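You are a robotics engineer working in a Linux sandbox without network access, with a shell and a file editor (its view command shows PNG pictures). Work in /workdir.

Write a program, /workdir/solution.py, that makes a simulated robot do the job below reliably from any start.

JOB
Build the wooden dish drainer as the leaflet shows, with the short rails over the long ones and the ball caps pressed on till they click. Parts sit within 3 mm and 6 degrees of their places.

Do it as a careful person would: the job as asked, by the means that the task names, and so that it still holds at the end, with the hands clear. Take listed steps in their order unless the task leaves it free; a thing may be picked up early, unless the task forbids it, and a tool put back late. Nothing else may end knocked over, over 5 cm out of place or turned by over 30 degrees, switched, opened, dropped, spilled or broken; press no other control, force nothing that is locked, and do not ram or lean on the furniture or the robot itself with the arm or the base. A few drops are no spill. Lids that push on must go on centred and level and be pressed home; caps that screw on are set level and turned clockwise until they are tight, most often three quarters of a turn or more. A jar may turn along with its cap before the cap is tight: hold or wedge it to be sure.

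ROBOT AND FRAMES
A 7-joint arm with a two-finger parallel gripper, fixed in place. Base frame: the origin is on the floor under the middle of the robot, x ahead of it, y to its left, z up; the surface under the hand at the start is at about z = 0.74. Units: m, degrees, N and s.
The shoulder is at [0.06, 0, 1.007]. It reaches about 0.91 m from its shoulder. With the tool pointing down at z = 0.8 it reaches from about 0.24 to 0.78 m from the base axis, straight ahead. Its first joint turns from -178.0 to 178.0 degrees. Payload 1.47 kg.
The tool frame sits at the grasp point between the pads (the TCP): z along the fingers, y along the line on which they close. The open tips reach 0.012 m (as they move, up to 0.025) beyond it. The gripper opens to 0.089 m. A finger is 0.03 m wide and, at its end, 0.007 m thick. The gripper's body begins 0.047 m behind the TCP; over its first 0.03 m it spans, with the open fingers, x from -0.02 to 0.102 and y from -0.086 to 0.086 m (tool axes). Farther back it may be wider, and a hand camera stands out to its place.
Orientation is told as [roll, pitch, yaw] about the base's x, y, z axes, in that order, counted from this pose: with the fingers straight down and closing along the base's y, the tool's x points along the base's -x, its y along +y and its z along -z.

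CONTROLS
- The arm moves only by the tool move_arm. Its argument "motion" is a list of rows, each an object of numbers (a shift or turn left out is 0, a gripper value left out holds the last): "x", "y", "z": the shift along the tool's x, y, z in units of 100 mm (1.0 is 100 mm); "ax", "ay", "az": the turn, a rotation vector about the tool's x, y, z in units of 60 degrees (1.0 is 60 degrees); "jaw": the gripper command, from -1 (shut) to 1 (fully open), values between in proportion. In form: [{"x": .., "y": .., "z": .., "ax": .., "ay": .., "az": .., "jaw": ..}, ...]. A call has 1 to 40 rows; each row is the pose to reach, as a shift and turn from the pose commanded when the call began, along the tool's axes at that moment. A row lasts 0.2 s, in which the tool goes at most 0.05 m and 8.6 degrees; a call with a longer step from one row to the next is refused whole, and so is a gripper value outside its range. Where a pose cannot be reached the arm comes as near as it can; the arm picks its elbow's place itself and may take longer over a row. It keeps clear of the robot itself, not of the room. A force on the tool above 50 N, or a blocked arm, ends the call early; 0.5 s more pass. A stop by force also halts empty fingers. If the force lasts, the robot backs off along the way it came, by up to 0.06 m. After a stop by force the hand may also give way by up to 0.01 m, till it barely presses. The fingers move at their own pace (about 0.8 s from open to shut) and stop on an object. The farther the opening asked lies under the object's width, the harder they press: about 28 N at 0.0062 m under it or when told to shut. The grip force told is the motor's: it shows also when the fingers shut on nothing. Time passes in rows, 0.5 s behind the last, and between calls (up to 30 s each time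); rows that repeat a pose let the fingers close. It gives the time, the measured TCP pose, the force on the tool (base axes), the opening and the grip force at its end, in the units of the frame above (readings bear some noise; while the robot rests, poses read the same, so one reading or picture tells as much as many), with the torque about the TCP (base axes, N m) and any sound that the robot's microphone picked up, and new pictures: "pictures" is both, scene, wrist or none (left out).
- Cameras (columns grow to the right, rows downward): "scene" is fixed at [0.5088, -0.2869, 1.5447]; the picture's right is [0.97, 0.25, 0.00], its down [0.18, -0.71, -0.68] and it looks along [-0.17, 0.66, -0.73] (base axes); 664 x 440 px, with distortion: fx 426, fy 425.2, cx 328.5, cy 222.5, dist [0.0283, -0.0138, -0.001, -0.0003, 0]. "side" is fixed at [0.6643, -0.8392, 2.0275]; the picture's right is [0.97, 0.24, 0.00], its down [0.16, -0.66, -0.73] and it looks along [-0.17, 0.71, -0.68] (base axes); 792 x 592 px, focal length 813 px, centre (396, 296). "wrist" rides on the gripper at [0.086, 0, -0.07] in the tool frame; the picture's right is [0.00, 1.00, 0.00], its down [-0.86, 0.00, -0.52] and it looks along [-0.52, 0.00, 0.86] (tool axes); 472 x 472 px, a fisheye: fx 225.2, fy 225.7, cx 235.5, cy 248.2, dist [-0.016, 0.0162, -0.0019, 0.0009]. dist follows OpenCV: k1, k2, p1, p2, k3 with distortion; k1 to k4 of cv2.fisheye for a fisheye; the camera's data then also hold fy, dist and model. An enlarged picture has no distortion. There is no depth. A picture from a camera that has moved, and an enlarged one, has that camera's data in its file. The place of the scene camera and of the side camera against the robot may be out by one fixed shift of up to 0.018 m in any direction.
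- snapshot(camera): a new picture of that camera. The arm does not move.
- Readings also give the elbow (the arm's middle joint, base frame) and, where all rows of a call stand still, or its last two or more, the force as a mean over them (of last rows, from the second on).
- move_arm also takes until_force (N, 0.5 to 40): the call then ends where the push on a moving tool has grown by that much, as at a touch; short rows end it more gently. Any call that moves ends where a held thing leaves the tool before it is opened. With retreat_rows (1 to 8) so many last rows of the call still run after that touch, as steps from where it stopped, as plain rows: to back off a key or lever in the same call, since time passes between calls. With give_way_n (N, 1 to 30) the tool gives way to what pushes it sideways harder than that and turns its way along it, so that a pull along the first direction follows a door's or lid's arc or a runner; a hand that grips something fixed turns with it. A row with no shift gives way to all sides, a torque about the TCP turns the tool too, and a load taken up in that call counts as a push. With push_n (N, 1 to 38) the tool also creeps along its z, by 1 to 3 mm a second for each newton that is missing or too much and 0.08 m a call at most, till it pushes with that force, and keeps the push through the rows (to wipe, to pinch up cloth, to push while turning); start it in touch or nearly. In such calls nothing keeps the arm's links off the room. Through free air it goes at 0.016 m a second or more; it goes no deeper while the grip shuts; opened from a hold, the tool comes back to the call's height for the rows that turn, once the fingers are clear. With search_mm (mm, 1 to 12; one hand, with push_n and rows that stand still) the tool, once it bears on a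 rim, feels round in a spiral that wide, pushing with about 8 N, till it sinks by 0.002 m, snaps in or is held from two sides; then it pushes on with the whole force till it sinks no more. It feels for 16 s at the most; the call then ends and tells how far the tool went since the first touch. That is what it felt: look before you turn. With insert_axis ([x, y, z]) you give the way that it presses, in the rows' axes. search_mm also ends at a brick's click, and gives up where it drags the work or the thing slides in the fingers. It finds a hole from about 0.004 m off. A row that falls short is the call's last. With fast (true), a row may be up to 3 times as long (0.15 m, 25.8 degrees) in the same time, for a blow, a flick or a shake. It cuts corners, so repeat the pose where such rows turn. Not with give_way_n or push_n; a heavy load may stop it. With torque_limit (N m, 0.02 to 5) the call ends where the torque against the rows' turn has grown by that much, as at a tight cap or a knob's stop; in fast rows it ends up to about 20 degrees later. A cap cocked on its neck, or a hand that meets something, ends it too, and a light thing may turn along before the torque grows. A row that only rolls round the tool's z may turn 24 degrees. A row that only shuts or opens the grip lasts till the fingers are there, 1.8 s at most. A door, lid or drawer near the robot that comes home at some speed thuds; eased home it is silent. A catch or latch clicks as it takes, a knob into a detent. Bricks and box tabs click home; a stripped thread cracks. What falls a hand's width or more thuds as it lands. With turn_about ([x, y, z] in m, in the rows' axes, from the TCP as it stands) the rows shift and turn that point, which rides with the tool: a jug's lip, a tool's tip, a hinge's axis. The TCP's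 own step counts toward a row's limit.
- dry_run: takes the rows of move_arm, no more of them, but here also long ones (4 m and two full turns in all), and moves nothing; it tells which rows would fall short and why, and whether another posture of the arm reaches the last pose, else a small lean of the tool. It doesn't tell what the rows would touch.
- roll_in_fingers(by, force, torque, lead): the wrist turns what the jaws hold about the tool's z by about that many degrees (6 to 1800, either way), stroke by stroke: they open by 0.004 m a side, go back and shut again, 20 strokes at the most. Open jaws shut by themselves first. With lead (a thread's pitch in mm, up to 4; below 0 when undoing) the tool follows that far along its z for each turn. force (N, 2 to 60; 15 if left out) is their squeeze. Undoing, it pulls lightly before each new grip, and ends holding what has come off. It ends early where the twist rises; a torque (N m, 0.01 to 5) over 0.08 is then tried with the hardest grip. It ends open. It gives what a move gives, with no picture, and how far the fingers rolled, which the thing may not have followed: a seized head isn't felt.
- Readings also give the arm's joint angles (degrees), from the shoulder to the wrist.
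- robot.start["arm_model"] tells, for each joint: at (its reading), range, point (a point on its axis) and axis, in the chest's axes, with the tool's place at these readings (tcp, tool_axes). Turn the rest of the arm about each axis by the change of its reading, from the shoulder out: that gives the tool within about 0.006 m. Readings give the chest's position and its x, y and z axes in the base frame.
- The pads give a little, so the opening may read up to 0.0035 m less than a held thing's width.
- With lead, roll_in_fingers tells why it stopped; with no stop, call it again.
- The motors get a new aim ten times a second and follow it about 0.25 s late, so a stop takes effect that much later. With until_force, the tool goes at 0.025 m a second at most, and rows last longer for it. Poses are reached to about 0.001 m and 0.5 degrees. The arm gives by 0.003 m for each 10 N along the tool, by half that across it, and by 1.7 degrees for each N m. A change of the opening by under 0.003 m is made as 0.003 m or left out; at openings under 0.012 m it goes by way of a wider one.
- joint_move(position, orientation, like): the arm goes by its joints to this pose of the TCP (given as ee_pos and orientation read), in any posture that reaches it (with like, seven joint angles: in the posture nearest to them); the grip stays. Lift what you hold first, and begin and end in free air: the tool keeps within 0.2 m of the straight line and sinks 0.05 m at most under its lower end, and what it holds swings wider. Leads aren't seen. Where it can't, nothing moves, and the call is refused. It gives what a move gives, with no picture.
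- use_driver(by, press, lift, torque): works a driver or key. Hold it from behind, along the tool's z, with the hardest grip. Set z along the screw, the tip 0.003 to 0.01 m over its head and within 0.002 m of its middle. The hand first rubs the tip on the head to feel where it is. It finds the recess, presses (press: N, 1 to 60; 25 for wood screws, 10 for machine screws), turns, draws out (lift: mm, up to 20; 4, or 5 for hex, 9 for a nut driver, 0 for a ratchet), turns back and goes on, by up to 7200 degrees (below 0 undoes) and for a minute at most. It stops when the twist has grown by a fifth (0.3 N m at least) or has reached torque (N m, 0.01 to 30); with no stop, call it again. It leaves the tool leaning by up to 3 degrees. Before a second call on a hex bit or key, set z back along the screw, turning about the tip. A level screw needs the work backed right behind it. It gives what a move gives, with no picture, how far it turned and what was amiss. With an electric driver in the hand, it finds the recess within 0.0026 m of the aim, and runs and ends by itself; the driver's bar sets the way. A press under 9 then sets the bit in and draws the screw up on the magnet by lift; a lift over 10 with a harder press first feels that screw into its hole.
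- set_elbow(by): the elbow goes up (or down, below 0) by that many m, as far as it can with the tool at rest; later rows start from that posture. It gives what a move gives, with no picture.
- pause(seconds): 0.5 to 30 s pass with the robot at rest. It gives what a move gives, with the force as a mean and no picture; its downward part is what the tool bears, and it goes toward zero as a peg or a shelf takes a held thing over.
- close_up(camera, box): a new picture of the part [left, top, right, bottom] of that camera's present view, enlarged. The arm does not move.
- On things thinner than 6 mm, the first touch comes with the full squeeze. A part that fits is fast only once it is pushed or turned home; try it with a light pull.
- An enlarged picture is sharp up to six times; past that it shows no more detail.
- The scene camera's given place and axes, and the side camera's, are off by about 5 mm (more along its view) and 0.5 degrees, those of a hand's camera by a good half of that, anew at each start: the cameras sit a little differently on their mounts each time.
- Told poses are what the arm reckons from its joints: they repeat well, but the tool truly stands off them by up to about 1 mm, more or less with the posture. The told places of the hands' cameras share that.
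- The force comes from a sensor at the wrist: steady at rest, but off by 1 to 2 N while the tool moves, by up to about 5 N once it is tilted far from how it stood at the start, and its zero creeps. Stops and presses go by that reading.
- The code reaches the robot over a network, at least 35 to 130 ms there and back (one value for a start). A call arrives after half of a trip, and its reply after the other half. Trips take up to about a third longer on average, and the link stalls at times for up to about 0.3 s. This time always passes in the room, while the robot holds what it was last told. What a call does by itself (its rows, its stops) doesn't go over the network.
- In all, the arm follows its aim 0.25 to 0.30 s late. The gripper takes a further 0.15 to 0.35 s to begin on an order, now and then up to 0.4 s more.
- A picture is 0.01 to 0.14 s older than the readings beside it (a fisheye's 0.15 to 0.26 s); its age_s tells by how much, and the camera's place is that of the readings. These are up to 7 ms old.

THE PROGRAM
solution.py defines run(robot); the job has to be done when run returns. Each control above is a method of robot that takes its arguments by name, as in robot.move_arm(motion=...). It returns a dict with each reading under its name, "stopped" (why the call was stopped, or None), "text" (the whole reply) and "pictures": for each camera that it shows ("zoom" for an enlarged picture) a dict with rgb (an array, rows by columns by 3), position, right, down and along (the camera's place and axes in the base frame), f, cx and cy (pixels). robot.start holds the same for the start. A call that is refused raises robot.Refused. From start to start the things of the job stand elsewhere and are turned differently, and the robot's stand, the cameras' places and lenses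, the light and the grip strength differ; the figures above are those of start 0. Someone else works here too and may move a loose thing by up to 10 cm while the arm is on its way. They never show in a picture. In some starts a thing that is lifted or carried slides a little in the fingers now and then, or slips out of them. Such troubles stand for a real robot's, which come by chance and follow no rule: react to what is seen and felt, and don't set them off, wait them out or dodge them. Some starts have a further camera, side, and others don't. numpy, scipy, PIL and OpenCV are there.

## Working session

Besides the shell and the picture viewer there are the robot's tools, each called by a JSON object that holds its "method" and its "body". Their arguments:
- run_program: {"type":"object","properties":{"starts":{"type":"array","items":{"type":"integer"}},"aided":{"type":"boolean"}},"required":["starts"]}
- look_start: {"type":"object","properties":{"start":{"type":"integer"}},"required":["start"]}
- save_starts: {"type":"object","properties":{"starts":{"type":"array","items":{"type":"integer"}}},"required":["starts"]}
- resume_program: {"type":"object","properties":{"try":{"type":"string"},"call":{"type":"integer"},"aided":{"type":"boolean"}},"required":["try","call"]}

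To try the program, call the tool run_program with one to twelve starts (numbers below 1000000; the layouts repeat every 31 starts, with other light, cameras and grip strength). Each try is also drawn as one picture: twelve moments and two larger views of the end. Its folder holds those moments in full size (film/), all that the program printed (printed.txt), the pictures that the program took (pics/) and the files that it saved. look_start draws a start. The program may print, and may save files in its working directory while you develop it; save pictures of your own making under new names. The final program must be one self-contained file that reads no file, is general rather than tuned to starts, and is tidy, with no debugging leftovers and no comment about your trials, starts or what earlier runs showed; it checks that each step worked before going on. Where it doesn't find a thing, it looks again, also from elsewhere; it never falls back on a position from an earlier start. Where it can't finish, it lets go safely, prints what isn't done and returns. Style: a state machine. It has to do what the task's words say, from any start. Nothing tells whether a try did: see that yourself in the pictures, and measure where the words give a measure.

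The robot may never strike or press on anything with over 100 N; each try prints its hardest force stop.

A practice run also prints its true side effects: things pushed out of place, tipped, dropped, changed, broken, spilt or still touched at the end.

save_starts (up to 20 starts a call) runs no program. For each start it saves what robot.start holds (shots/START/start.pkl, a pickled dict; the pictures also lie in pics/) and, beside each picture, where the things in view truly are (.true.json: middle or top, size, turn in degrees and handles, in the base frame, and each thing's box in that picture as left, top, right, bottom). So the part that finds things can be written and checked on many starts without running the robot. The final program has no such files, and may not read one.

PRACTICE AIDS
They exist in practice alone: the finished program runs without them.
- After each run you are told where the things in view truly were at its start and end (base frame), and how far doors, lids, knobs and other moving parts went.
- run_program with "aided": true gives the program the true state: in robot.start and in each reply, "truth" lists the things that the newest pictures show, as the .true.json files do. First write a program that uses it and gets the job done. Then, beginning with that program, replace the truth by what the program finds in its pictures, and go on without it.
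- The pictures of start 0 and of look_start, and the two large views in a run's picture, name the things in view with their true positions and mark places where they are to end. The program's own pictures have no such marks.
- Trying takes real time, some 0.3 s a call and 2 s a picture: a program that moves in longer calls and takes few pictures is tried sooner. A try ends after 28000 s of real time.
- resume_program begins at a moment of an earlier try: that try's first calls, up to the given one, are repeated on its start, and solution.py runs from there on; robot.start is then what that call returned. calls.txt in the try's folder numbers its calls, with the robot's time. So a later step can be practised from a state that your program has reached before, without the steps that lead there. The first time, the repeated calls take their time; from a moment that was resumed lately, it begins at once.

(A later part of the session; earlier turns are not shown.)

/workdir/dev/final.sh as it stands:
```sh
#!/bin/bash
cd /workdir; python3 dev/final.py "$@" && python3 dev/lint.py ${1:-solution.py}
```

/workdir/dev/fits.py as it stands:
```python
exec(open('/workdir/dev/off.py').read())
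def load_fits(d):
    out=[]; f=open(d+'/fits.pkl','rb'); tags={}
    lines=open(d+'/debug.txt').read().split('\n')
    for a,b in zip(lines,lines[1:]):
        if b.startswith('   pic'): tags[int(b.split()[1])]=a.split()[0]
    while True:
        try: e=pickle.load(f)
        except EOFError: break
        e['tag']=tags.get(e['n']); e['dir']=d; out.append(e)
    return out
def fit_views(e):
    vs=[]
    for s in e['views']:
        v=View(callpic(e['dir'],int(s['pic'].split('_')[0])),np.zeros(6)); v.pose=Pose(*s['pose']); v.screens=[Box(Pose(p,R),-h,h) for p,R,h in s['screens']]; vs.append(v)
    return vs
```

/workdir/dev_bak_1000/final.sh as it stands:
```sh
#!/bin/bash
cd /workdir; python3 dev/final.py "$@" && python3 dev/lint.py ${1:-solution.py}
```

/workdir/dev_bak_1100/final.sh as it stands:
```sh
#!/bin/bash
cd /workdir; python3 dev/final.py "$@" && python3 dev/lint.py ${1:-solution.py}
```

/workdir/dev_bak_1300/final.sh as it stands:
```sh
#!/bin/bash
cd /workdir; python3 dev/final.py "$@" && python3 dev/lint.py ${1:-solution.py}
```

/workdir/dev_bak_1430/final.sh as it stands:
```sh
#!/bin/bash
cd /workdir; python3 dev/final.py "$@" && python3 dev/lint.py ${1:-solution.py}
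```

```bash
cd /workdir && time python3 dev/t21.py 034_start157:4 034_start164:4 050_start136 044_start75 2>&1 | cut -c1-330; nproc
```

```text
034_start157 54 prior [ 0.1 -1.6  1. ] tilt 0 -> ('Rail', '[-1.2 -1.3  0.2] tilt 0') ((1.0, np.float64(0.54)), (0.56, np.float64(0.21)))
      hunt [(1.35, 'Rail', '[ 0.  -1.7  0.9] tilt 0'), (0.85, 'RailOnEdge', '[-1.2 -2.1 -5.1] tilt 0'), (0.63, 'Rail', '[  6.2 -19.3 -35.9] tilt 0')]
034_start157 60 prior [-1.7 -2.3 -0.1] tilt 0 -> ('Rail', '[-1.5 -1.6 -0.1] tilt 0') ((1.01, np.float64(0.62)), (0.56, np.float64(0.19)))
      hunt [(1.36, 'Rail', '[-1.8 -2.3 -0.2] tilt 0'), (0.71, 'RailOnEdge', '[-1.9 -3.4 -6. ] tilt 0'), (0.67, 'Rail', '[  8.4 -15.5 -25.4] tilt 0')]
034_start157 62 prior [143.3   0.8 -47.2] tilt 90 -> ('RailOnEdge', '[33.  -8.7 -0. ] tilt 90') ((0.2, np.float64(0.22)), (0.46, np.float64(0.67)))
      hunt [(1.0, 'RailOnEdge', '[-0.7 -1.2  0.3] tilt 90'), (0.44, 'Rail', '[121.4 126.7 -70.5] tilt 90'), (0.4, 'Rail', '[-3.   4.9  6. ] tilt 90')]
034_start157 63 prior [ 0.8  3.8 -3.2] tilt 90 -> ('RailOnEdge', '[-0.9 -1.   0. ] tilt 90') ((0.28, np.float64(0.27)), (0.67, np.float64(0.52)))
      hunt [(1.01, 'RailOnEdge', '[-1.5 -1.6 -0.2] tilt 90'), (0.57, 'Rail', '[  89.7  101.7 -111.7] tilt 90'), (0.52, 'RailOnEdge', '[-10.4  -5.6 -30.3] tilt 90')]
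034_start164 42 prior [113.2  14.3 -49.2] tilt 90 -> None ((0.16, np.float64(0.22)), (0.3, np.float64(0.15)))
      hunt [(0.84, 'RailOnEdge', '[ 0.7 -0.6  1. ] tilt 90'), (0.38, 'Rail', '[ 32.8 -23.   -7.4] tilt 90'), (0.37, 'Rail', '[-52.2  72.7   8.4] tilt 90')]
034_start164 43 prior [-4.9  5.5  4.7] tilt 90 -> ('RailOnEdge', '[ 0.4 -0.4  0.4] tilt 90') ((0.26, np.float64(0.19)), (0.45, np.float64(0.64)))
      hunt [(0.86, 'RailOnEdge', '[0.3 0.  1. ] tilt 90'), (0.5, 'RailOnEdge', '[-23.9  27.5  -3.5] tilt 90'), (0.49, 'RailOnEdge', '[ 44.8 -47.1  -0.7] tilt 90')]
034_start164 44 prior [ 40.6 240.2  39. ] tilt 90 -> None ((0.35, np.float64(0.31)), (0.36, np.float64(0.32)))
      hunt [(0.56, 'RailOnEdge', '[105.1 201.5  30. ] tilt 90'), (0.51, 'Rail', '[ 40.2 241.1  38.9] tilt 90'), (0.5, 'RailOnEdge', '[166.8 140.6  30.4] tilt 90')]
034_start164 45 prior [120.2 144.9  23.2] tilt 0 -> None ((0.32, np.float64(0.33)), (0.36, np.float64(0.32)))
      hunt [(0.74, 'RailOnEdge', '[ 0.2 -1.7  2.4] tilt 90'), (0.53, 'RailOnEdge', '[118.7 172.   12.7] tilt 0'), (0.52, 'Rail', '[119.4 144.3  22.6] tilt 0')]
050_start136 39 prior [-0.5  0.6 -0.5] tilt 0 -> ('Rail', '[ 0.1  0.6 -0.2] tilt 0') ((0.92, np.float64(0.57)), (0.59, np.float64(0.37)))
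      hunt [(1.35, 'Rail', '[-0.   0.7 -0.3] tilt 0'), (0.8, 'RailOnEdge', '[-0.1  0.4 -6. ] tilt 0'), (0.6, 'Rail', '[ 12.7 -14.6 -27.4] tilt 0')]
050_start136 40 prior [28.5 39.2 -0.2] tilt 0 -> ('Rail', '[-0.2  1.1  0.2] tilt 0') ((1.09, np.float64(0.81)), (0.68, np.float64(0.28)))
050_start136 41 prior [1.7 7.2 0.2] tilt 0 -> ('Rail', '[-0.4  0.2  0.2] tilt 0') ((0.86, np.float64(0.73)), (0.53, np.float64(0.27)))
050_start136 43 prior [0.3 0.8 0.1] tilt 0 -> ('Rail', '[-0.1  1.2  0.3] tilt 0') ((0.98, np.float64(0.71)), (0.55, np.float64(0.15)))
050_start136 45 prior [ 0.5  0.7 -0.3] tilt 1 -> ('Rail', '[-0.   0.9  0.2] tilt 1') ((1.01, np.float64(0.67)), (0.63, np.float64(0.16)))
050_start136 53 prior [ 0.5 -0.2  0.1] tilt 180 -> ('Rail', '[-0.3  0.2  0.1] tilt 180') ((1.0, np.float64(0.74)), (0.57, np.float64(0.31)))
      hunt [(1.22, 'Rail', '[ 0.8 -0.3 -1.1] tilt 180'), (0.69, 'Rail', '[  8.2  -8.3 -34.2] tilt 180'), (0.63, 'RailOnEdge', '[ 2.  -1.7 -5. ] tilt 180')]
050_start136 54 prior [22.6 34.4  0.1] tilt 180 -> ('Rail', '[-0.2  0.6  0.1] tilt 180') ((0.86, np.float64(0.75)), (0.49, np.float64(0.24)))
050_start136 55 prior [2.3 5.9 0.1] tilt 180 -> ('Rail', '[-0.3 -0.   0.1] tilt 180') ((0.94, np.float64(0.66)), (0.57, np.float64(0.2)))
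044_start75 52 prior [-0.3  1.   2.5] tilt 165 -> ('Rail', '[-0.5  0.2  1. ] tilt 165') ((0.81, np.float64(0.75)), (0.52, np.float64(0.28)))
      hunt [(1.33, 'Rail', '[-0.1  0.5  1.8] tilt 165'), (0.69, 'RailOnEdge', '[-0.2  1.2 -2.4] tilt 165'), (0.6, 'Rail', '[ -1.8  10.2 -26.9] tilt 165')]
044_start75 57 prior [-0.4  0.2  1. ] tilt 3 -> ('Rail', '[-0.4 -0.1  0.3] tilt 3') ((0.71, np.float64(0.65)), (0.46, np.float64(0.18)))
      hunt [(1.06, 'Rail', '[-0.7  0.5  1.1] tilt 3'), (0.56, 'RailOnEdge', '[ 0.4 -3.2 -2.8] tilt 3'), (0.51, 'Rail', '[ 15.9  19.4 -20.3] tilt 3')]
044_start75 61 prior [-0.6 -0.   0.4] tilt 0 -> ('Rail', '[-0.3  0.7  0.5] tilt 0') ((1.02, np.float64(0.79)), (0.7, np.float64(0.29)))
      hunt [(1.41, 'Rail', '[-0.8  0.   0.2] tilt 0'), (0.79, 'RailOnEdge', '[-0.3  0.3 -5.2] tilt 0'), (0.6, 'Rail', '[ -9.1  13.3 -36.6] tilt 0')]
044_start75 62 prior [-9.9  2.4  0.5] tilt 0 -> ('Rail', '[-0.2  0.3  0.4] tilt 0') ((0.94, np.float64(0.67)), (0.53, np.float64(0.22)))
044_start75 63 prior [-3.1 -0.1  0.4] tilt 0 -> ('Rail', '[0.1 0.  0.7] tilt 0') ((0.99, np.float64(0.67)), (0.64, np.float64(0.34)))
044_start75 65 prior [-0.4 -0.4  0.8] tilt 0 -> ('Rail', '[-0.9  0.6  0.4] tilt 0') ((1.0, np.float64(0.65)), (0.58, np.float64(0.24)))
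2
real	6m3.511s
user	10m38.419s
sys	0m50.058s
```

```bash
cd /workdir && dev/final.sh && cp solution.py final_v3.py && wc solution.py && grep -n -i "dbg\|environ\|open(\|pickle\|trial\|start [0-9]\|TODO" solution.py | head; sed -n 1,330p solution.py
```

```text
2396 lines
  2395  14588 122048 solution.py
"""Builds the wooden dish drainer in the leaflet's order: pegs, posts, long rails, short rails, ball caps, pot.

Everything is found with the wrist camera, by fitting the kit's shapes to edges in the pictures.
`Job`, at the end of the file, is the state machine:

    find_board -> survey -> choose -> ... -> choose -> inspect -> withdraw -> report

    fitting a part:        approach -> pick -> carry -> align -> insert or feel_in -> release (-> press_cap)
    a loose or lost part:  (hunt ->) study
    a part lying badly:    approach -> push, or approach -> pick -> set_down; then study
    after a setback:       recover; after too many, give_up -> withdraw -> report
"""
from collections import namedtuple
from contextlib import suppress

import cv2
import numpy as np
from scipy import ndimage
from scipy.optimize import least_squares
from scipy.spatial.transform import Rotation

X, Y, Z = np.eye(3)


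# ---------------------------------------------------------------- geometry

def unit(v):
    return v / (np.linalg.norm(v, axis=-1, keepdims=True) + 1e-12)


def wrap(degrees):
    return (degrees + 180.0) % 360.0 - 180.0


def turn(axis, degrees):
    """Rotation matrix (or stack of them) about a unit axis."""
    return Rotation.from_rotvec(np.multiply.outer(degrees, axis), degrees=True).as_matrix()


def bearing(v):
    return np.degrees(np.arctan2(v[..., 1], v[..., 0]))


def level(degrees):
    """Horizontal unit vector with that bearing."""
    a = np.radians(degrees)
    return np.stack([np.cos(a), np.sin(a), np.zeros_like(a)], -1)


def angle_between(a, b):
    return np.degrees(np.arccos(np.clip(np.sum(unit(a) * unit(b), -1), -1, 1)))


def at_height(p, z):
    return np.array([p[0], p[1], z])


def axes_along(axis):
    """A frame with its z along an axis and its y level."""
    side = unit(np.cross(Z, axis) + 1e-7 * Y)
    return np.column_stack([np.cross(side, axis), side, axis])


def tool_axes(heading, lean=0.0):
    """Tool pointing down, its x along `heading`, the fingers leaning that way by `lean` degrees."""
    return turn(Z, heading) @ np.diag([1.0, -1.0, -1.0]) @ turn(Y, lean)


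class Pose:
    """A rigid placement; `a @ b` chains two, `a(points)` maps points."""

    def __init__(self, p=(0, 0, 0), R=None):
        self.p = np.array(p, float)
        self.R = np.eye(3) if R is None else np.array(R, float)

    @staticmethod
    def flat(x, y, z, yaw):
        return Pose((x, y, z), turn(Z, yaw))

    def __call__(self, points):
        return np.asarray(points) @ self.R.T + self.p

    def __matmul__(self, other):
        product = self.R @ other.R
        return Pose(self(other.p), 1.5 * product - 0.5 * product @ product.T @ product)  # stays orthonormal

    def inverse(self):
        return Pose(-self.R.T @ self.p, self.R.T)

    def shifted(self, by):
        return Pose(self.p + by, self.R)

    def nudged(self, step):
        """Moved along its own axes by step[:3] (mm) and turned about them by step[3:] (degrees)."""
        return self @ Pose(step[:3] / 1000, Rotation.from_rotvec(step[3:], degrees=True).as_matrix())

    def gap_to(self, other):
        """Distance and angle to another pose."""
        angle = Rotation.from_matrix(self.R.T @ other.R).magnitude()
        return np.linalg.norm(self.p - other.p), np.degrees(angle)

    @property
    def yaw(self):
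        return bearing(self.R[:, 0])


# ---------------------------------------------------------------- pictures

class View:
    """A picture with its camera. `fix` corrects the camera's told place (see Pose.nudged)."""

    def __init__(self, picture, fix):
        self.rgb = picture["rgb"].astype(np.float32)
        self.height, self.width = self.rgb.shape[:2]
        axes = np.array([picture[k] for k in ("right", "down", "along")]).T
        self.told = Pose(picture["position"], Rotation.from_matrix(axes).as_matrix())
        self.pose = self.told.nudged(fix)
        self.focal = np.array([picture["f"], picture.get("fy", picture["f"])])
        self.centre = np.array([picture["cx"], picture["cy"]])
        self.model = picture.get("model")
        self.dist = picture.get("dist")
        self.screens = []

    @property
    def eye(self):
        return self.pose.p

    def project(self, points):
        q = (np.asarray(points) - self.eye) @ self.pose.R
        xy, depth = q[..., :2], q[..., 2:]
        if self.model == "fisheye":
            radius = np.linalg.norm(xy, axis=-1, keepdims=True) + 1e-12
            theta = np.minimum(np.arctan2(radius, depth), 1.7)
            xy = xy / radius * theta * np.polyval([*self.dist[::-1], 1], theta ** 2)
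        else:
            xy = np.clip(xy / np.maximum(depth, 1e-6), -20, 20)
            if self.model:
                k1, k2, p1, p2, k3 = self.dist
                r2 = np.minimum(np.sum(xy ** 2, -1, keepdims=True), 1.5)
                slant = np.array([p2, p1])
                xy = xy * (np.polyval([k3, k2, k1, 1], r2) + 2 * (xy @ slant)[..., None]) + r2 * slant
        return xy * self.focal + self.centre

    def rays(self, pixels):
        """Unit rays (base frame) through pixels."""
        xy = (np.asarray(pixels, float) - self.centre) / self.focal
        if self.model == "fisheye":
            radius = np.linalg.norm(xy, axis=-1, keepdims=True) + 1e-12
            theta = radius
            for _ in range(5):
                theta = radius / np.polyval([*self.dist[::-1], 1], theta ** 2)
            q = np.concatenate([xy / radius * np.sin(theta), np.cos(theta)], -1)
        else:
            if self.model:
                xy = cv2.undistortPoints(xy.reshape(-1, 1, 2), np.eye(3), np.array(self.dist)).reshape(xy.shape)
            q = np.concatenate([xy, np.ones_like(xy[..., :1])], -1)
        return unit(q) @ self.pose.R.T

    def on_plane(self, pixels, z):
        rays = self.rays(pixels)
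        return self.eye + rays * (z - self.eye[2]) / np.minimum(rays[..., 2:], -1e-6)

    def inside(self, pixels):
        ok = np.all((pixels >= 1) & (pixels <= [self.width - 2, self.height - 2]), -1)
        if self.model == "fisheye":
            ok &= np.linalg.norm((pixels - self.centre) / self.focal, axis=-1) < 1.08
        return ok

    def lookup(self, pixels, image):
        """Values of an image of the picture's size at pixels; NaN outside the picture."""
        count = pixels.size // 2
        rows = np.zeros((count // 1024 + 1, 1024, 2), np.float32)
        rows.reshape(-1, 2)[:count] = pixels.reshape(-1, 2)
        values = cv2.remap(image, rows, None, cv2.INTER_LINEAR).reshape(-1, *image.shape[2:])[:count]
        values = values.reshape(pixels.shape[:-1] + image.shape[2:])
        values[~self.inside(pixels)] = np.nan
        return values

    def sample(self, points):
        return self.lookup(self.project(points), self.rgb)

    def pixel_size(self, point):
        """Width in metres that one pixel covers at a point."""
        d = np.asarray(point) - self.eye
        slant = 1.0 if self.model == "fisheye" else np.maximum(unit(d) @ self.pose.R[:, 2], 0.2) ** 1.5
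        return np.linalg.norm(d, axis=-1) * slant / self.focal[0]

    def hidden(self, points):
        """Which points lie behind something that is known to stand in the way."""
        blocked = np.zeros(points.shape[:-1], bool)
        for box in self.screens:
            blocked |= box.hides(self.eye, points)
        return blocked


# ---------------------------------------------------------------- solids and edge models

class Box:
    """An oriented box, used both as an obstacle and as something that blocks the view."""

    def __init__(self, pose, low, high):
        low, high = np.array(low, float), np.array(high, float)
        self.pose = pose @ Pose((low + high) / 2)
        self.half = np.abs(high - low) / 2

    def moved(self, pose):
        return Box(pose @ self.pose, -self.half, self.half)

    def distance(self, points):
        q = np.abs((points - self.pose.p) @ self.pose.R) - self.half
        return np.linalg.norm(np.maximum(q, 0), axis=-1) + np.minimum(q.max(-1), 0)

    def wires(self, count):
        """Points along the box's twelve edges."""
        lines = np.array([[(t, a, b) for t in np.linspace(-1, 1, count)] for a in (1, -1) for b in (1, -1)])
        return self.pose(np.vstack([np.roll(lines, k, -1) for k in range(3)]).reshape(-1, 3) * self.half)

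    def entry(self, eye, points):
        """The share of the way from `eye` to each point that is covered when the box is met, or else 1."""
        start, way = (eye - self.pose.p) @ self.pose.R, (points - eye) @ self.pose.R + 1e-12
        a, b = (-self.half - start) / way, (self.half - start) / way
        enter, leave = np.minimum(a, b).max(-1), np.maximum(a, b).min(-1)
        return np.where((0 < enter) & (enter < leave), enter.clip(0, 1), 1)

    def hides(self, eye, points, slack=0.002):
        return self.entry(eye, points) < 1 - slack / np.linalg.norm(points - eye, axis=-1)


BRIGHT, DARK, EITHER = 1.0, -1.0, 0.0


def edge_rows(points, tangents, outward, sign):
    """Edge samples as rows: point, tangent, outward direction, and whether the inside is BRIGHT or DARK."""
    points, tangents, outward = np.broadcast_arrays(points, tangents, outward)
    return np.column_stack([points, tangents, outward, np.full(len(points), sign)])


def line_edges(a, b, outward, sign, spacing):
    a, b = np.array(a, float), np.array(b, float)
    count = max(2, int(np.linalg.norm(b - a) / spacing))
    return edge_rows(a + np.outer((np.arange(count) + 0.5) / count, b - a), unit(b - a), outward, sign)


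def arc_edges(centre, radius, sign, count=16, middle=0.0, span=360.0):
    angles = middle + span * ((np.arange(count) + 0.5) / count - 0.5)
    return edge_rows(np.array(centre) + radius * level(angles), level(angles + 90), level(angles), sign)


def rectangle_edges(length, width, z, sign, spacing, corner=0.002):
    a, b = length / 2, width / 2
    sides = [line_edges((corner - a, s * b, z), (a - corner, s * b, z), s * Y, sign, spacing) for s in (1, -1)]
    ends = [line_edges((s * a, corner - b, z), (s * a, b - corner, z), s * X, sign, spacing) for s in (1, -1)]
    return np.vstack(sides + ends)


def place_edges(edges, pose):
    return np.column_stack([pose(edges[:, :3]), edges[:, 3:6] @ pose.R.T, edges[:, 6:9] @ pose.R.T, edges[:, 9]])


class Profile:
    """A turned shape: (radius, z) corners in mm, from the middle of its foot round to the axis again.

    `creases` are the corners whose circles also show where they are not part of the outline.
    """

    def __init__(self, corners, creases):
        self.corners = np.array(corners, float) / 1000
        self.creases = creases
        self.steps = np.diff(self.corners, axis=0)
        self.normals = unit(self.steps[:, ::-1] * [1, -1])
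        self.radius, self.height = self.corners.max(0)
        self.solid = np.zeros((500, 140), np.uint8)
        cv2.fillPoly(self.solid, [np.round(self.corners * 4000 + [0, 4]).astype(np.int32)], 1)
        self.solid = cv2.erode(self.solid, np.ones((3, 3)))

    def edges(self, eye):
        """The edges that show from `eye`, given in the shape's own frame."""
        facing, away = bearing(eye), np.hypot(eye[0], eye[1]) + 1e-9
        rows = [self._circle(i, eye) for i in range(1, len(self.corners) - 1)]
        for (radius, z), step, (out, up) in zip(self.corners, self.steps, self.normals):
            cosine = (radius * out - (eye[2] - z) * up) / (away * out) if out > 0.05 else 2.0
            if abs(cosine) < 1 and np.hypot(*step) > 0.003:
                for side in level(facing + np.array([-1, 1]) * np.degrees(np.arccos(cosine))):
                    start = radius * side + z * Z
                    rows.append(line_edges(start, start + step[0] * side + step[1] * Z, side, EITHER, 0.003))
        edges = np.vstack(rows)
        probes = edges[:, :3] + np.geomspace(0.001, 0.08, 24)[:, None, None] * unit(eye - edges[:, :3])
        cells = np.round(np.array([probes[..., 2] * 4000 + 4, np.hypot(probes[..., 0], probes[..., 1]) * 4000]))
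        return edges[~ndimage.map_coordinates(self.solid, cells, order=0).any(0)]

    def _circle(self, i, eye):
        radius, z = self.corners[i]
        edges = arc_edges(z * Z, radius, EITHER, int(np.clip(3000 * radius, 24, 60)))
        sight = unit(eye - edges[:, :3])
        flat = np.column_stack([np.sum(sight * edges[:, 6:9], 1), sight[:, 2]])
        shown = np.sum(flat @ self.normals[i - 1:i + 1].T > 0, 1)
        clear = np.linalg.norm(np.cross(sight, edges[:, 3:6]), axis=1) > 0.3
        return edges[clear & ((shown == 1) | ((shown == 2) & (i in self.creases)))]


# ---------------------------------------------------------------- finding and fitting

def ground_grid(centre, half, z, step):
    """Points of a level square, rows along y and columns along x."""
    ticks = np.arange(-half, half + step / 2, step)
    x, y = np.meshgrid(centre[0] + ticks, centre[1] + ticks)
    return np.stack([x, y, np.full_like(x, z)], -1)


def slope_map(views, grid, tint):
    """Direction of the brightness slope over a level grid, its strength saturating at 1 in each view."""
    total, weight = 0, 0
    for view in views:
        grey = np.log(view.sample(grid) @ tint + 12)
        grey[view.hidden(grid)] = np.nan
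        slope = np.nan_to_num(np.dstack(np.gradient(grey)[::-1])).astype(np.float32)
        slope = cv2.GaussianBlur(slope, (0, 0), 0.7)
        trust = (np.isfinite(grey) / view.pixel_size(grid) ** 2)[..., None]
        total = total + trust * slope / (np.linalg.norm(slope, axis=-1, keepdims=True) + 0.04)
        weight = weight + trust
    return cv2.GaussianBlur((total / (weight + 1e-9)).astype(np.float32), (0, 0), 0.6)


def search_flat(views, edges, z, centre, half, yaws, step=0.0025, count=1, tint=(0, 0.5, 0.5)):
    """The best placements (score, pose) of a model of level edges within `half` of `centre`."""
    size = int(np.linalg.norm(edges[:, :2], axis=1).max() / step) + 2
    scores = 0
    for height in np.unique(edges[:, 2]):
        grid = ground_grid(centre, half + size * step, z + height, step)
        slope, layer = slope_map(views, grid, np.array(tint, np.float32)), []
```

{"method": "run_program", "body": {"starts": [235,238,241,244,247,218]}}

```text
start 235: the program ran to its end; ended at 934 s after 520 calls; force stops 0; side effects: none; picture: runs/058_start235/film.png
truly, at the start (base frame, m): drilled drainer board middle [0.446, 0.418, 0.752], turned -44.0 degrees; plate peg middle [0.569, 0.223, 0.807], turned -45.0 degrees; plate peg middle [0.619, 0.173, 0.807], turned -45.0 degrees; plate peg middle [0.668, 0.124, 0.807], turned -45.0 degrees; plate peg middle [0.612, 0.265, 0.807], turned -45.0 degrees; plate peg middle [0.661, 0.216, 0.807], turned -45.0 degrees; plate peg middle [0.711, 0.166, 0.807], turned -45.0 degrees; corner post middle [0.656, 0.334, 0.8], turned -45.0 degrees; corner post middle [0.697, 0.293, 0.8], turned -45.0 degrees; corner post middle [0.738, 0.252, 0.8], turned -45.0 degrees; corner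 post middle [0.779, 0.211, 0.8], turned -45.0 degrees; long rail middle [0.124, 0.743, 0.767], turned 45.0 degrees; short rail middle [0.164, 0.703, 0.767], turned 45.0 degrees; long rail middle [0.203, 0.663, 0.767], turned 45.0 degrees; short rail middle [0.242, 0.623, 0.767], turned 45.0 degrees; cutlery pot middle [0.598, 0.067, 0.807], turned -45.0 degrees
truly, at the end (base frame, m): drilled drainer board middle [0.446, 0.418, 0.752], turned -44.0 degrees; plate peg middle [0.442, 0.477, 0.801], turned 31.0 degrees; plate peg middle [0.355, 0.45, 0.801], turned 1.0 degrees; plate peg middle [0.418, 0.389, 0.801], turned 47.0 degrees; plate peg middle [0.41, 0.507, 0.801], turned -14.0 degrees; plate peg middle [0.474, 0.446, 0.801], turned 46.0 degrees; plate peg middle [0.387, 0.419, 0.801], turned 46.0 degrees; corner post middle [0.422, 0.583, 0.794], turned 47.0 degrees; corner post middle [0.612, 0.4, 0.794], turned 16.0 degrees; corner post middle [0.281, 0.436, 0.794], turned 16.0 degrees; corner post middle [0.471, 0.253, 0.794], turned 32.0 degrees; long rail middle [0.376, 0.345, 0.815], turned 136.0 degrees; short rail middle [0.541, 0.326, 0.825], turned 46.0 degrees; long rail middle [0.518, 0.492, 0.815], turned 136.0 degrees; short rail middle [0.351, 0.509, 0.825], turned 46.0 degrees; cutlery pot middle [0.498, 0.367, 0.801], turned -89.0 degrees
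The dish drainer is built.

start 238: the program ran to its end; ended at 1045 s after 557 calls; force stops 0; side effects: none; picture: runs/058_start238/film.png
truly, at the start (base frame, m): drilled drainer board middle [0.379, 0.52, 0.752], turned -44.0 degrees; plate peg middle [0.499, 0.293, 0.807], turned -45.0 degrees; plate peg middle [0.548, 0.244, 0.807], turned -45.0 degrees; plate peg middle [0.598, 0.194, 0.807], turned -45.0 degrees; plate peg middle [0.541, 0.336, 0.807], turned -45.0 degrees; plate peg middle [0.59, 0.286, 0.807], turned -45.0 degrees; plate peg middle [0.64, 0.237, 0.807], turned -45.0 degrees; corner post middle [0.586, 0.404, 0.8], turned -45.0 degrees; corner post middle [0.627, 0.363, 0.8], turned -45.0 degrees; corner post middle [0.668, 0.322, 0.8], turned -45.0 degrees; corner post middle [0.709, 0.281, 0.8], turned -45.0 degrees; long rail middle [0.031, 0.775, 0.767], turned 44.0 degrees; short rail middle [0.07, 0.734, 0.767], turned 44.0 degrees; long rail middle [0.109, 0.694, 0.767], turned 44.0 degrees; short rail middle [0.147, 0.653, 0.767], turned 44.0 degrees; cutlery pot middle [0.527, 0.138, 0.807], turned -45.0 degrees
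truly, at the end (base frame, m): drilled drainer board middle [0.379, 0.52, 0.752], turned -44.0 degrees; plate peg middle [0.375, 0.579, 0.801], turned 31.0 degrees; plate peg middle [0.287, 0.552, 0.801], turned -16.0 degrees; plate peg middle [0.351, 0.491, 0.801], turned 49.0 degrees; plate peg middle [0.343, 0.61, 0.801], turned -14.0 degrees; plate peg middle [0.407, 0.549, 0.801], turned 31.0 degrees; plate peg middle [0.32, 0.521, 0.801], turned 46.0 degrees; corner post middle [0.354, 0.685, 0.794], turned 47.0 degrees; corner post middle [0.545, 0.503, 0.794], turned 33.0 degrees; corner post middle [0.213, 0.538, 0.794], turned 48.0 degrees; corner post middle [0.404, 0.356, 0.794], turned -29.0 degrees; long rail middle [0.308, 0.447, 0.815], turned 136.0 degrees; short rail middle [0.475, 0.429, 0.825], turned -134.0 degrees; long rail middle [0.45, 0.594, 0.815], turned 136.0 degrees; short rail middle [0.283, 0.611, 0.825], turned 47.0 degrees; cutlery pot middle [0.431, 0.471, 0.801], turned 77.0 degrees
The dish drainer is built.

start 241: the program ran to its end; ended at 1045 s after 572 calls; force stops 0; side effects: none; picture: runs/058_start241/film.png
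truly, at the start (base frame, m): drilled drainer board middle [0.441, 0.38, 0.752], turned -44.0 degrees; plate peg middle [0.569, 0.152, 0.807], turned -45.0 degrees; plate peg middle [0.619, 0.102, 0.807], turned -45.0 degrees; plate peg middle [0.668, 0.053, 0.807], turned -45.0 degrees; plate peg middle [0.612, 0.194, 0.807], turned -45.0 degrees; plate peg middle [0.661, 0.145, 0.807], turned -45.0 degrees; plate peg middle [0.711, 0.095, 0.807], turned -45.0 degrees; corner post middle [0.656, 0.263, 0.8], turned -45.0 degrees; corner post middle [0.697, 0.222, 0.8], turned -45.0 degrees; corner post middle [0.738, 0.181, 0.8], turned -45.0 degrees; corner post middle [0.779, 0.14, 0.8], turned -45.0 degrees; long rail middle [0.095, 0.644, 0.767], turned 56.0 degrees; short rail middle [0.141, 0.613, 0.767], turned 56.0 degrees; long rail middle [0.187, 0.581, 0.767], turned 56.0 degrees; short rail middle [0.233, 0.549, 0.767], turned 56.0 degrees; cutlery pot middle [0.572, 0.012, 0.807], turned -148.0 degrees
truly, at the end (base frame, m): drilled drainer board middle [0.441, 0.38, 0.752], turned -44.0 degrees; plate peg middle [0.438, 0.439, 0.801], turned 46.0 degrees; plate peg middle [0.35, 0.412, 0.801], turned 1.0 degrees; plate peg middle [0.413, 0.351, 0.801], turned -59.0 degrees; plate peg middle [0.406, 0.47, 0.801], turned 1.0 degrees; plate peg middle [0.469, 0.408, 0.801], turned -74.0 degrees; plate peg middle [0.381, 0.382, 0.801], turned 46.0 degrees; corner post middle [0.418, 0.545, 0.794], turned 91.0 degrees; corner post middle [0.607, 0.361, 0.794], turned 16.0 degrees; corner post middle [0.275, 0.399, 0.794], turned 46.0 degrees; corner post middle [0.464, 0.214, 0.794], turned -89.0 degrees; long rail middle [0.37, 0.307, 0.815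], turned -44.0 degrees; short rail middle [0.535, 0.287, 0.825], turned 46.0 degrees; long rail middle [0.513, 0.453, 0.815], turned -44.0 degrees; short rail middle [0.346, 0.472, 0.825], turned 46.0 degrees; cutlery pot middle [0.492, 0.329, 0.801], turned 167.0 degrees
The dish drainer is built.

start 244: the program ran to its end; ended at 891 s after 502 calls; force stops 0; side effects: none; picture: runs/058_start244/film.png
truly, at the start (base frame, m): drilled drainer board middle [0.428, 0.361, 0.752], turned -48.0 degrees; plate peg middle [0.569, 0.152, 0.807], turned -45.0 degrees; plate peg middle [0.619, 0.102, 0.807], turned -45.0 degrees; plate peg middle [0.668, 0.053, 0.807], turned -45.0 degrees; plate peg middle [0.612, 0.194, 0.807], turned -45.0 degrees; plate peg middle [0.661, 0.145, 0.807], turned -45.0 degrees; plate peg middle [0.711, 0.095, 0.807], turned -45.0 degrees; corner post middle [0.656, 0.263, 0.8], turned -45.0 degrees; corner post middle [0.697, 0.222, 0.8], turned -45.0 degrees; corner post middle [0.738, 0.181, 0.8], turned -45.0 degrees; corner post middle [0.779, 0.14, 0.8], turned -45.0 degrees; long rail middle [0.145, 0.636, 0.767], turned 44.0 degrees; short rail middle [0.184, 0.596, 0.767], turned 44.0 degrees; long rail middle [0.222, 0.555, 0.767], turned 44.0 degrees; short rail middle [0.261, 0.515, 0.767], turned 44.0 degrees; cutlery pot middle [0.598, -0.004, 0.807], turned -45.0 degrees
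truly, at the end (base frame, m): drilled drainer board middle [0.428, 0.361, 0.752], turned -48.0 degrees; plate peg middle [0.428, 0.42, 0.801], turned 42.0 degrees; plate peg middle [0.339, 0.4, 0.801], turned -3.0 degrees; plate peg middle [0.397, 0.335, 0.801], turned 56.0 degrees; plate peg middle [0.399, 0.453, 0.801], turned -4.0 degrees; plate peg middle [0.457, 0.388, 0.801], turned 42.0 degrees; plate peg middle [0.369, 0.368, 0.801], turned 42.0 degrees; corner post middle [0.417, 0.528, 0.794], turned 42.0 degrees; corner post middle [0.592, 0.33, 0.794], turned 12.0 degrees; corner post middle [0.264, 0.393, 0.794], turned -18.0 degrees; corner post middle [0.439, 0.195, 0.794], turned -93.0 degrees; long rail middle [0.352, 0.294, 0.815], turned 132.0 degrees; short rail middle [0.516, 0.263, 0.825], turned 41.0 degrees; long rail middle [0.505, 0.429, 0.815], turned -48.0 degrees; short rail middle [0.34, 0.46, 0.825], turned 41.0 degrees; cutlery pot middle [0.476, 0.307, 0.801], turned -93.0 degrees
The dish drainer is built.

start 247: the program ran to its end; ended at 1813 s after 857 calls; force stops 0; side effects: none; picture: runs/058_start247/film.png
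truly, at the start (base frame, m): drilled drainer board middle [0.425, -0.057, 0.752], turned -88.0 degrees; plate peg middle [0.41, -0.295, 0.807], turned -90.0 degrees; plate peg middle [0.41, -0.365, 0.807], turned -90.0 degrees; plate peg middle [0.41, -0.435, 0.807], turned -90.0 degrees; plate peg middle [0.47, -0.295, 0.807], turned -90.0 degrees; plate peg middle [0.47, -0.365, 0.807], turned -90.0 degrees; plate peg middle [0.47, -0.435, 0.807], turned -90.0 degrees; corner post middle [0.55, -0.278, 0.8], turned -90.0 degrees; corner post middle [0.55, -0.336, 0.8], turned -90.0 degrees; corner post middle [0.55, -0.394, 0.8], turned -90.0 degrees; corner post middle [0.55, -0.452, 0.8], turned -90.0 degrees; long rail middle [0.433, 0.379, 0.767], turned -5.0 degrees; short rail middle [0.427, 0.323, 0.767], turned -5.0 degrees; long rail middle [0.422, 0.268, 0.767], turned -5.0 degrees; short rail middle [0.417, 0.212, 0.767], turned -5.0 degrees; cutlery pot middle [0.32, -0.425, 0.807], turned -90.0 degrees
truly, at the end (base frame, m): drilled drainer board middle [0.425, -0.057, 0.752], turned -88.0 degrees; plate peg middle [0.462, 0.032, 0.801], turned -57.0 degrees; plate peg middle [0.465, -0.056, 0.801], turned -118.0 degrees; plate peg middle [0.384, -0.014, 0.801], turned -118.0 degrees; plate peg middle [0.464, -0.012, 0.801], turned -118.0 degrees; plate peg middle [0.382, 0.03, 0.801], turned -44.0 degrees; plate peg middle [0.385, -0.058, 0.801], turned -103.0 degrees; corner post middle [0.524, 0.078, 0.794], turned 5.0 degrees; corner post middle [0.531, -0.186, 0.794], turned -40.0 degrees; corner post middle [0.319, 0.072, 0.794], turned 4.0 degrees; corner post middle [0.327, -0.192, 0.794], turned -88.0 degrees; long rail middle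 [0.324, -0.06, 0.815], turned -88.0 degrees; short rail middle [0.429, -0.189, 0.825], turned 2.0 degrees; long rail middle [0.528, -0.054, 0.815], turned -88.0 degrees; short rail middle [0.421, 0.075, 0.825], turned 2.0 degrees; cutlery pot middle [0.427, -0.129, 0.801], turned -113.0 degrees
Not done: a long rail seems out of place; a long rail seems out of place; a ball cap seems out of place.

start 218: the program ran to its end; ended at 995 s after 540 calls; force stops 0; side effects: none; picture: runs/058_start218/film.png
truly, at the start (base frame, m): drilled drainer board middle [0.413, 0.015, 0.752], turned -90.0 degrees; plate peg middle [0.41, -0.245, 0.807], turned -90.0 degrees; plate peg middle [0.41, -0.315, 0.807], turned -90.0 degrees; plate peg middle [0.41, -0.385, 0.807], turned -90.0 degrees; plate peg middle [0.47, -0.245, 0.807], turned -90.0 degrees; plate peg middle [0.47, -0.315, 0.807], turned -90.0 degrees; plate peg middle [0.47, -0.385, 0.807], turned -90.0 degrees; corner post middle [0.55, -0.228, 0.8], turned -90.0 degrees; corner post middle [0.55, -0.286, 0.8], turned -90.0 degrees; corner post middle [0.55, -0.344, 0.8], turned -90.0 degrees; corner post middle [0.55, -0.402, 0.8], turned -90.0 degrees; long rail middle [0.448, 0.392, 0.767], turned 3.0 degrees; short rail middle [0.451, 0.336, 0.767], turned 3.0 degrees; long rail middle [0.454, 0.28, 0.767], turned 3.0 degrees; short rail middle [0.456, 0.224, 0.767], turned 3.0 degrees; cutlery pot middle [0.315, -0.346, 0.807], turned -175.0 degrees
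truly, at the end (base frame, m): drilled drainer board middle [0.413, 0.015, 0.752], turned -90.0 degrees; plate peg middle [0.452, 0.103, 0.801], turned -45.0 degrees; plate peg middle [0.452, 0.015, 0.801], turned 0.0 degrees; plate peg middle [0.372, 0.059, 0.801], turned 0.0 degrees; plate peg middle [0.452, 0.059, 0.801], turned 1.0 degrees; plate peg middle [0.372, 0.103, 0.801], turned -30.0 degrees; plate peg middle [0.372, 0.015, 0.801], turned 15.0 degrees; corner post middle [0.514, 0.147, 0.794], turned 1.0 degrees; corner post middle [0.516, -0.116, 0.794], turned -30.0 degrees; corner post middle [0.31, 0.147, 0.794], turned 90.0 degrees; corner post middle [0.312, -0.118, 0.794], turned -75.0 degrees; long rail middle [0.311, 0.015, 0.815], turned -90.0 degrees; short rail middle [0.413, -0.118, 0.825], turned 0.0 degrees; long rail middle [0.516, 0.016, 0.815], turned -90.0 degrees; short rail middle [0.412, 0.147, 0.825], turned 0.0 degrees; cutlery pot middle [0.413, -0.057, 0.801], turned 141.0 degrees
The dish drainer is built.
```

```bash
cd /workdir; for r in runs/058_start*; do echo $r $(grep -c pause $r/calls.txt); done; ls runs/058_start247; cat dev/ends.py; cat runs/058_start247/printed.txt
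```

```text
runs/058_start218 2
runs/058_start235 0
runs/058_start238 0
runs/058_start241 0
runs/058_start244 0
runs/058_start247 13
calls.txt
film
film.png
pics
printed.txt
solution.py
import sys,glob,cv2,numpy as np
ims=[]
for d in sys.argv[1:]:
    im=cv2.imread(d+'/film.png')[600:,760:1160].copy()
    f=sorted(glob.glob(d+'/film/*.png'))[-1]
    im=cv2.imread(f); im=cv2.resize(im,(600,int(600*im.shape[0]/im.shape[1])))
    im=cv2.copyMakeBorder(im,0,max(0,420-im.shape[0]),0,0,0)[:420]
    cv2.putText(im,d.split('_')[-1],(4,24),0,.8,(0,255,255),2); ims.append(im)
while len(ims)%3: ims.append(0*ims[0])
cv2.imwrite('/tmp/a.jpg',np.vstack([np.hstack(ims[i:i+3]) for i in range(0,len(ims),3)]))
Not done: a long rail seems out of place; a long rail seems out of place; a ball cap seems out of place.
```

View /workdir/runs/058_start247/film.png

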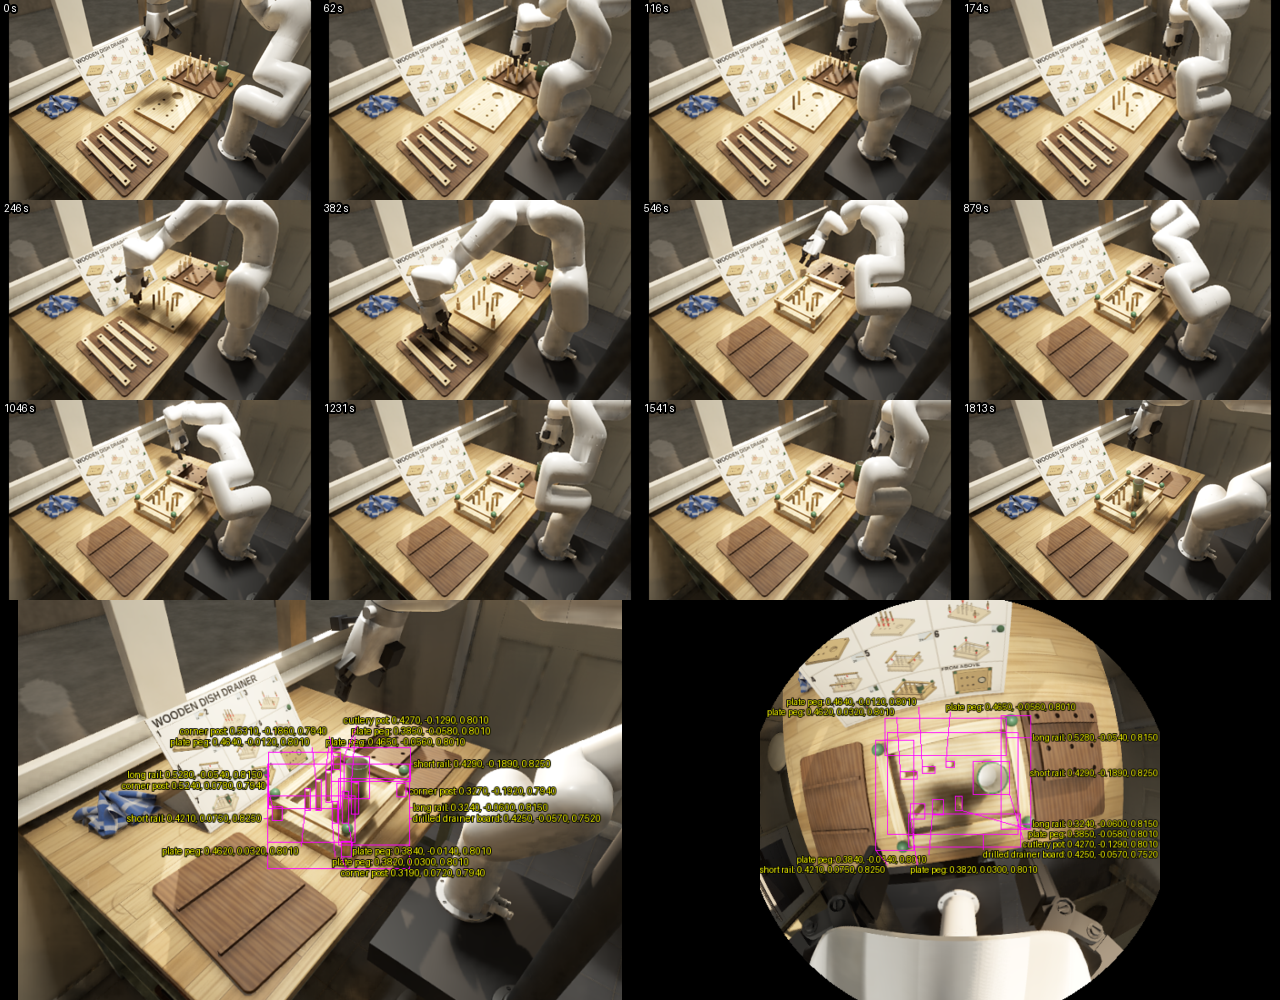

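```bash
cd /workdir && grep -n "pause\|snap'\|thud\|left the tool" runs/058_start247/calls.txt | cut -c1-220 | head -50; sed -n 1,5p runs/058_start247/calls.txt | cut -c1-300; ls runs/058_start247/pics | wc -l
```

```text
170:170 293.8 s pause
481:481 880.9 s pause
560:560 1095.9 s pause
615:615 1205.3 s pause
633:633 1257.8 s pause
650:650 1307.4 s pause
671:671 1358.8 s pause
684:684 1385.0 s pause
706:706 1438.9 s pause
724:724 1480.0 s pause
751:751 1553.0 s pause
768:768 1603.1 s pause
822:822 1724.7 s pause
1 7.5 s joint_move
2 8.5 s move_arm
3 8.6 s snapshot
4 10.7 s move_arm
5 10.8 s snapshot
712
```

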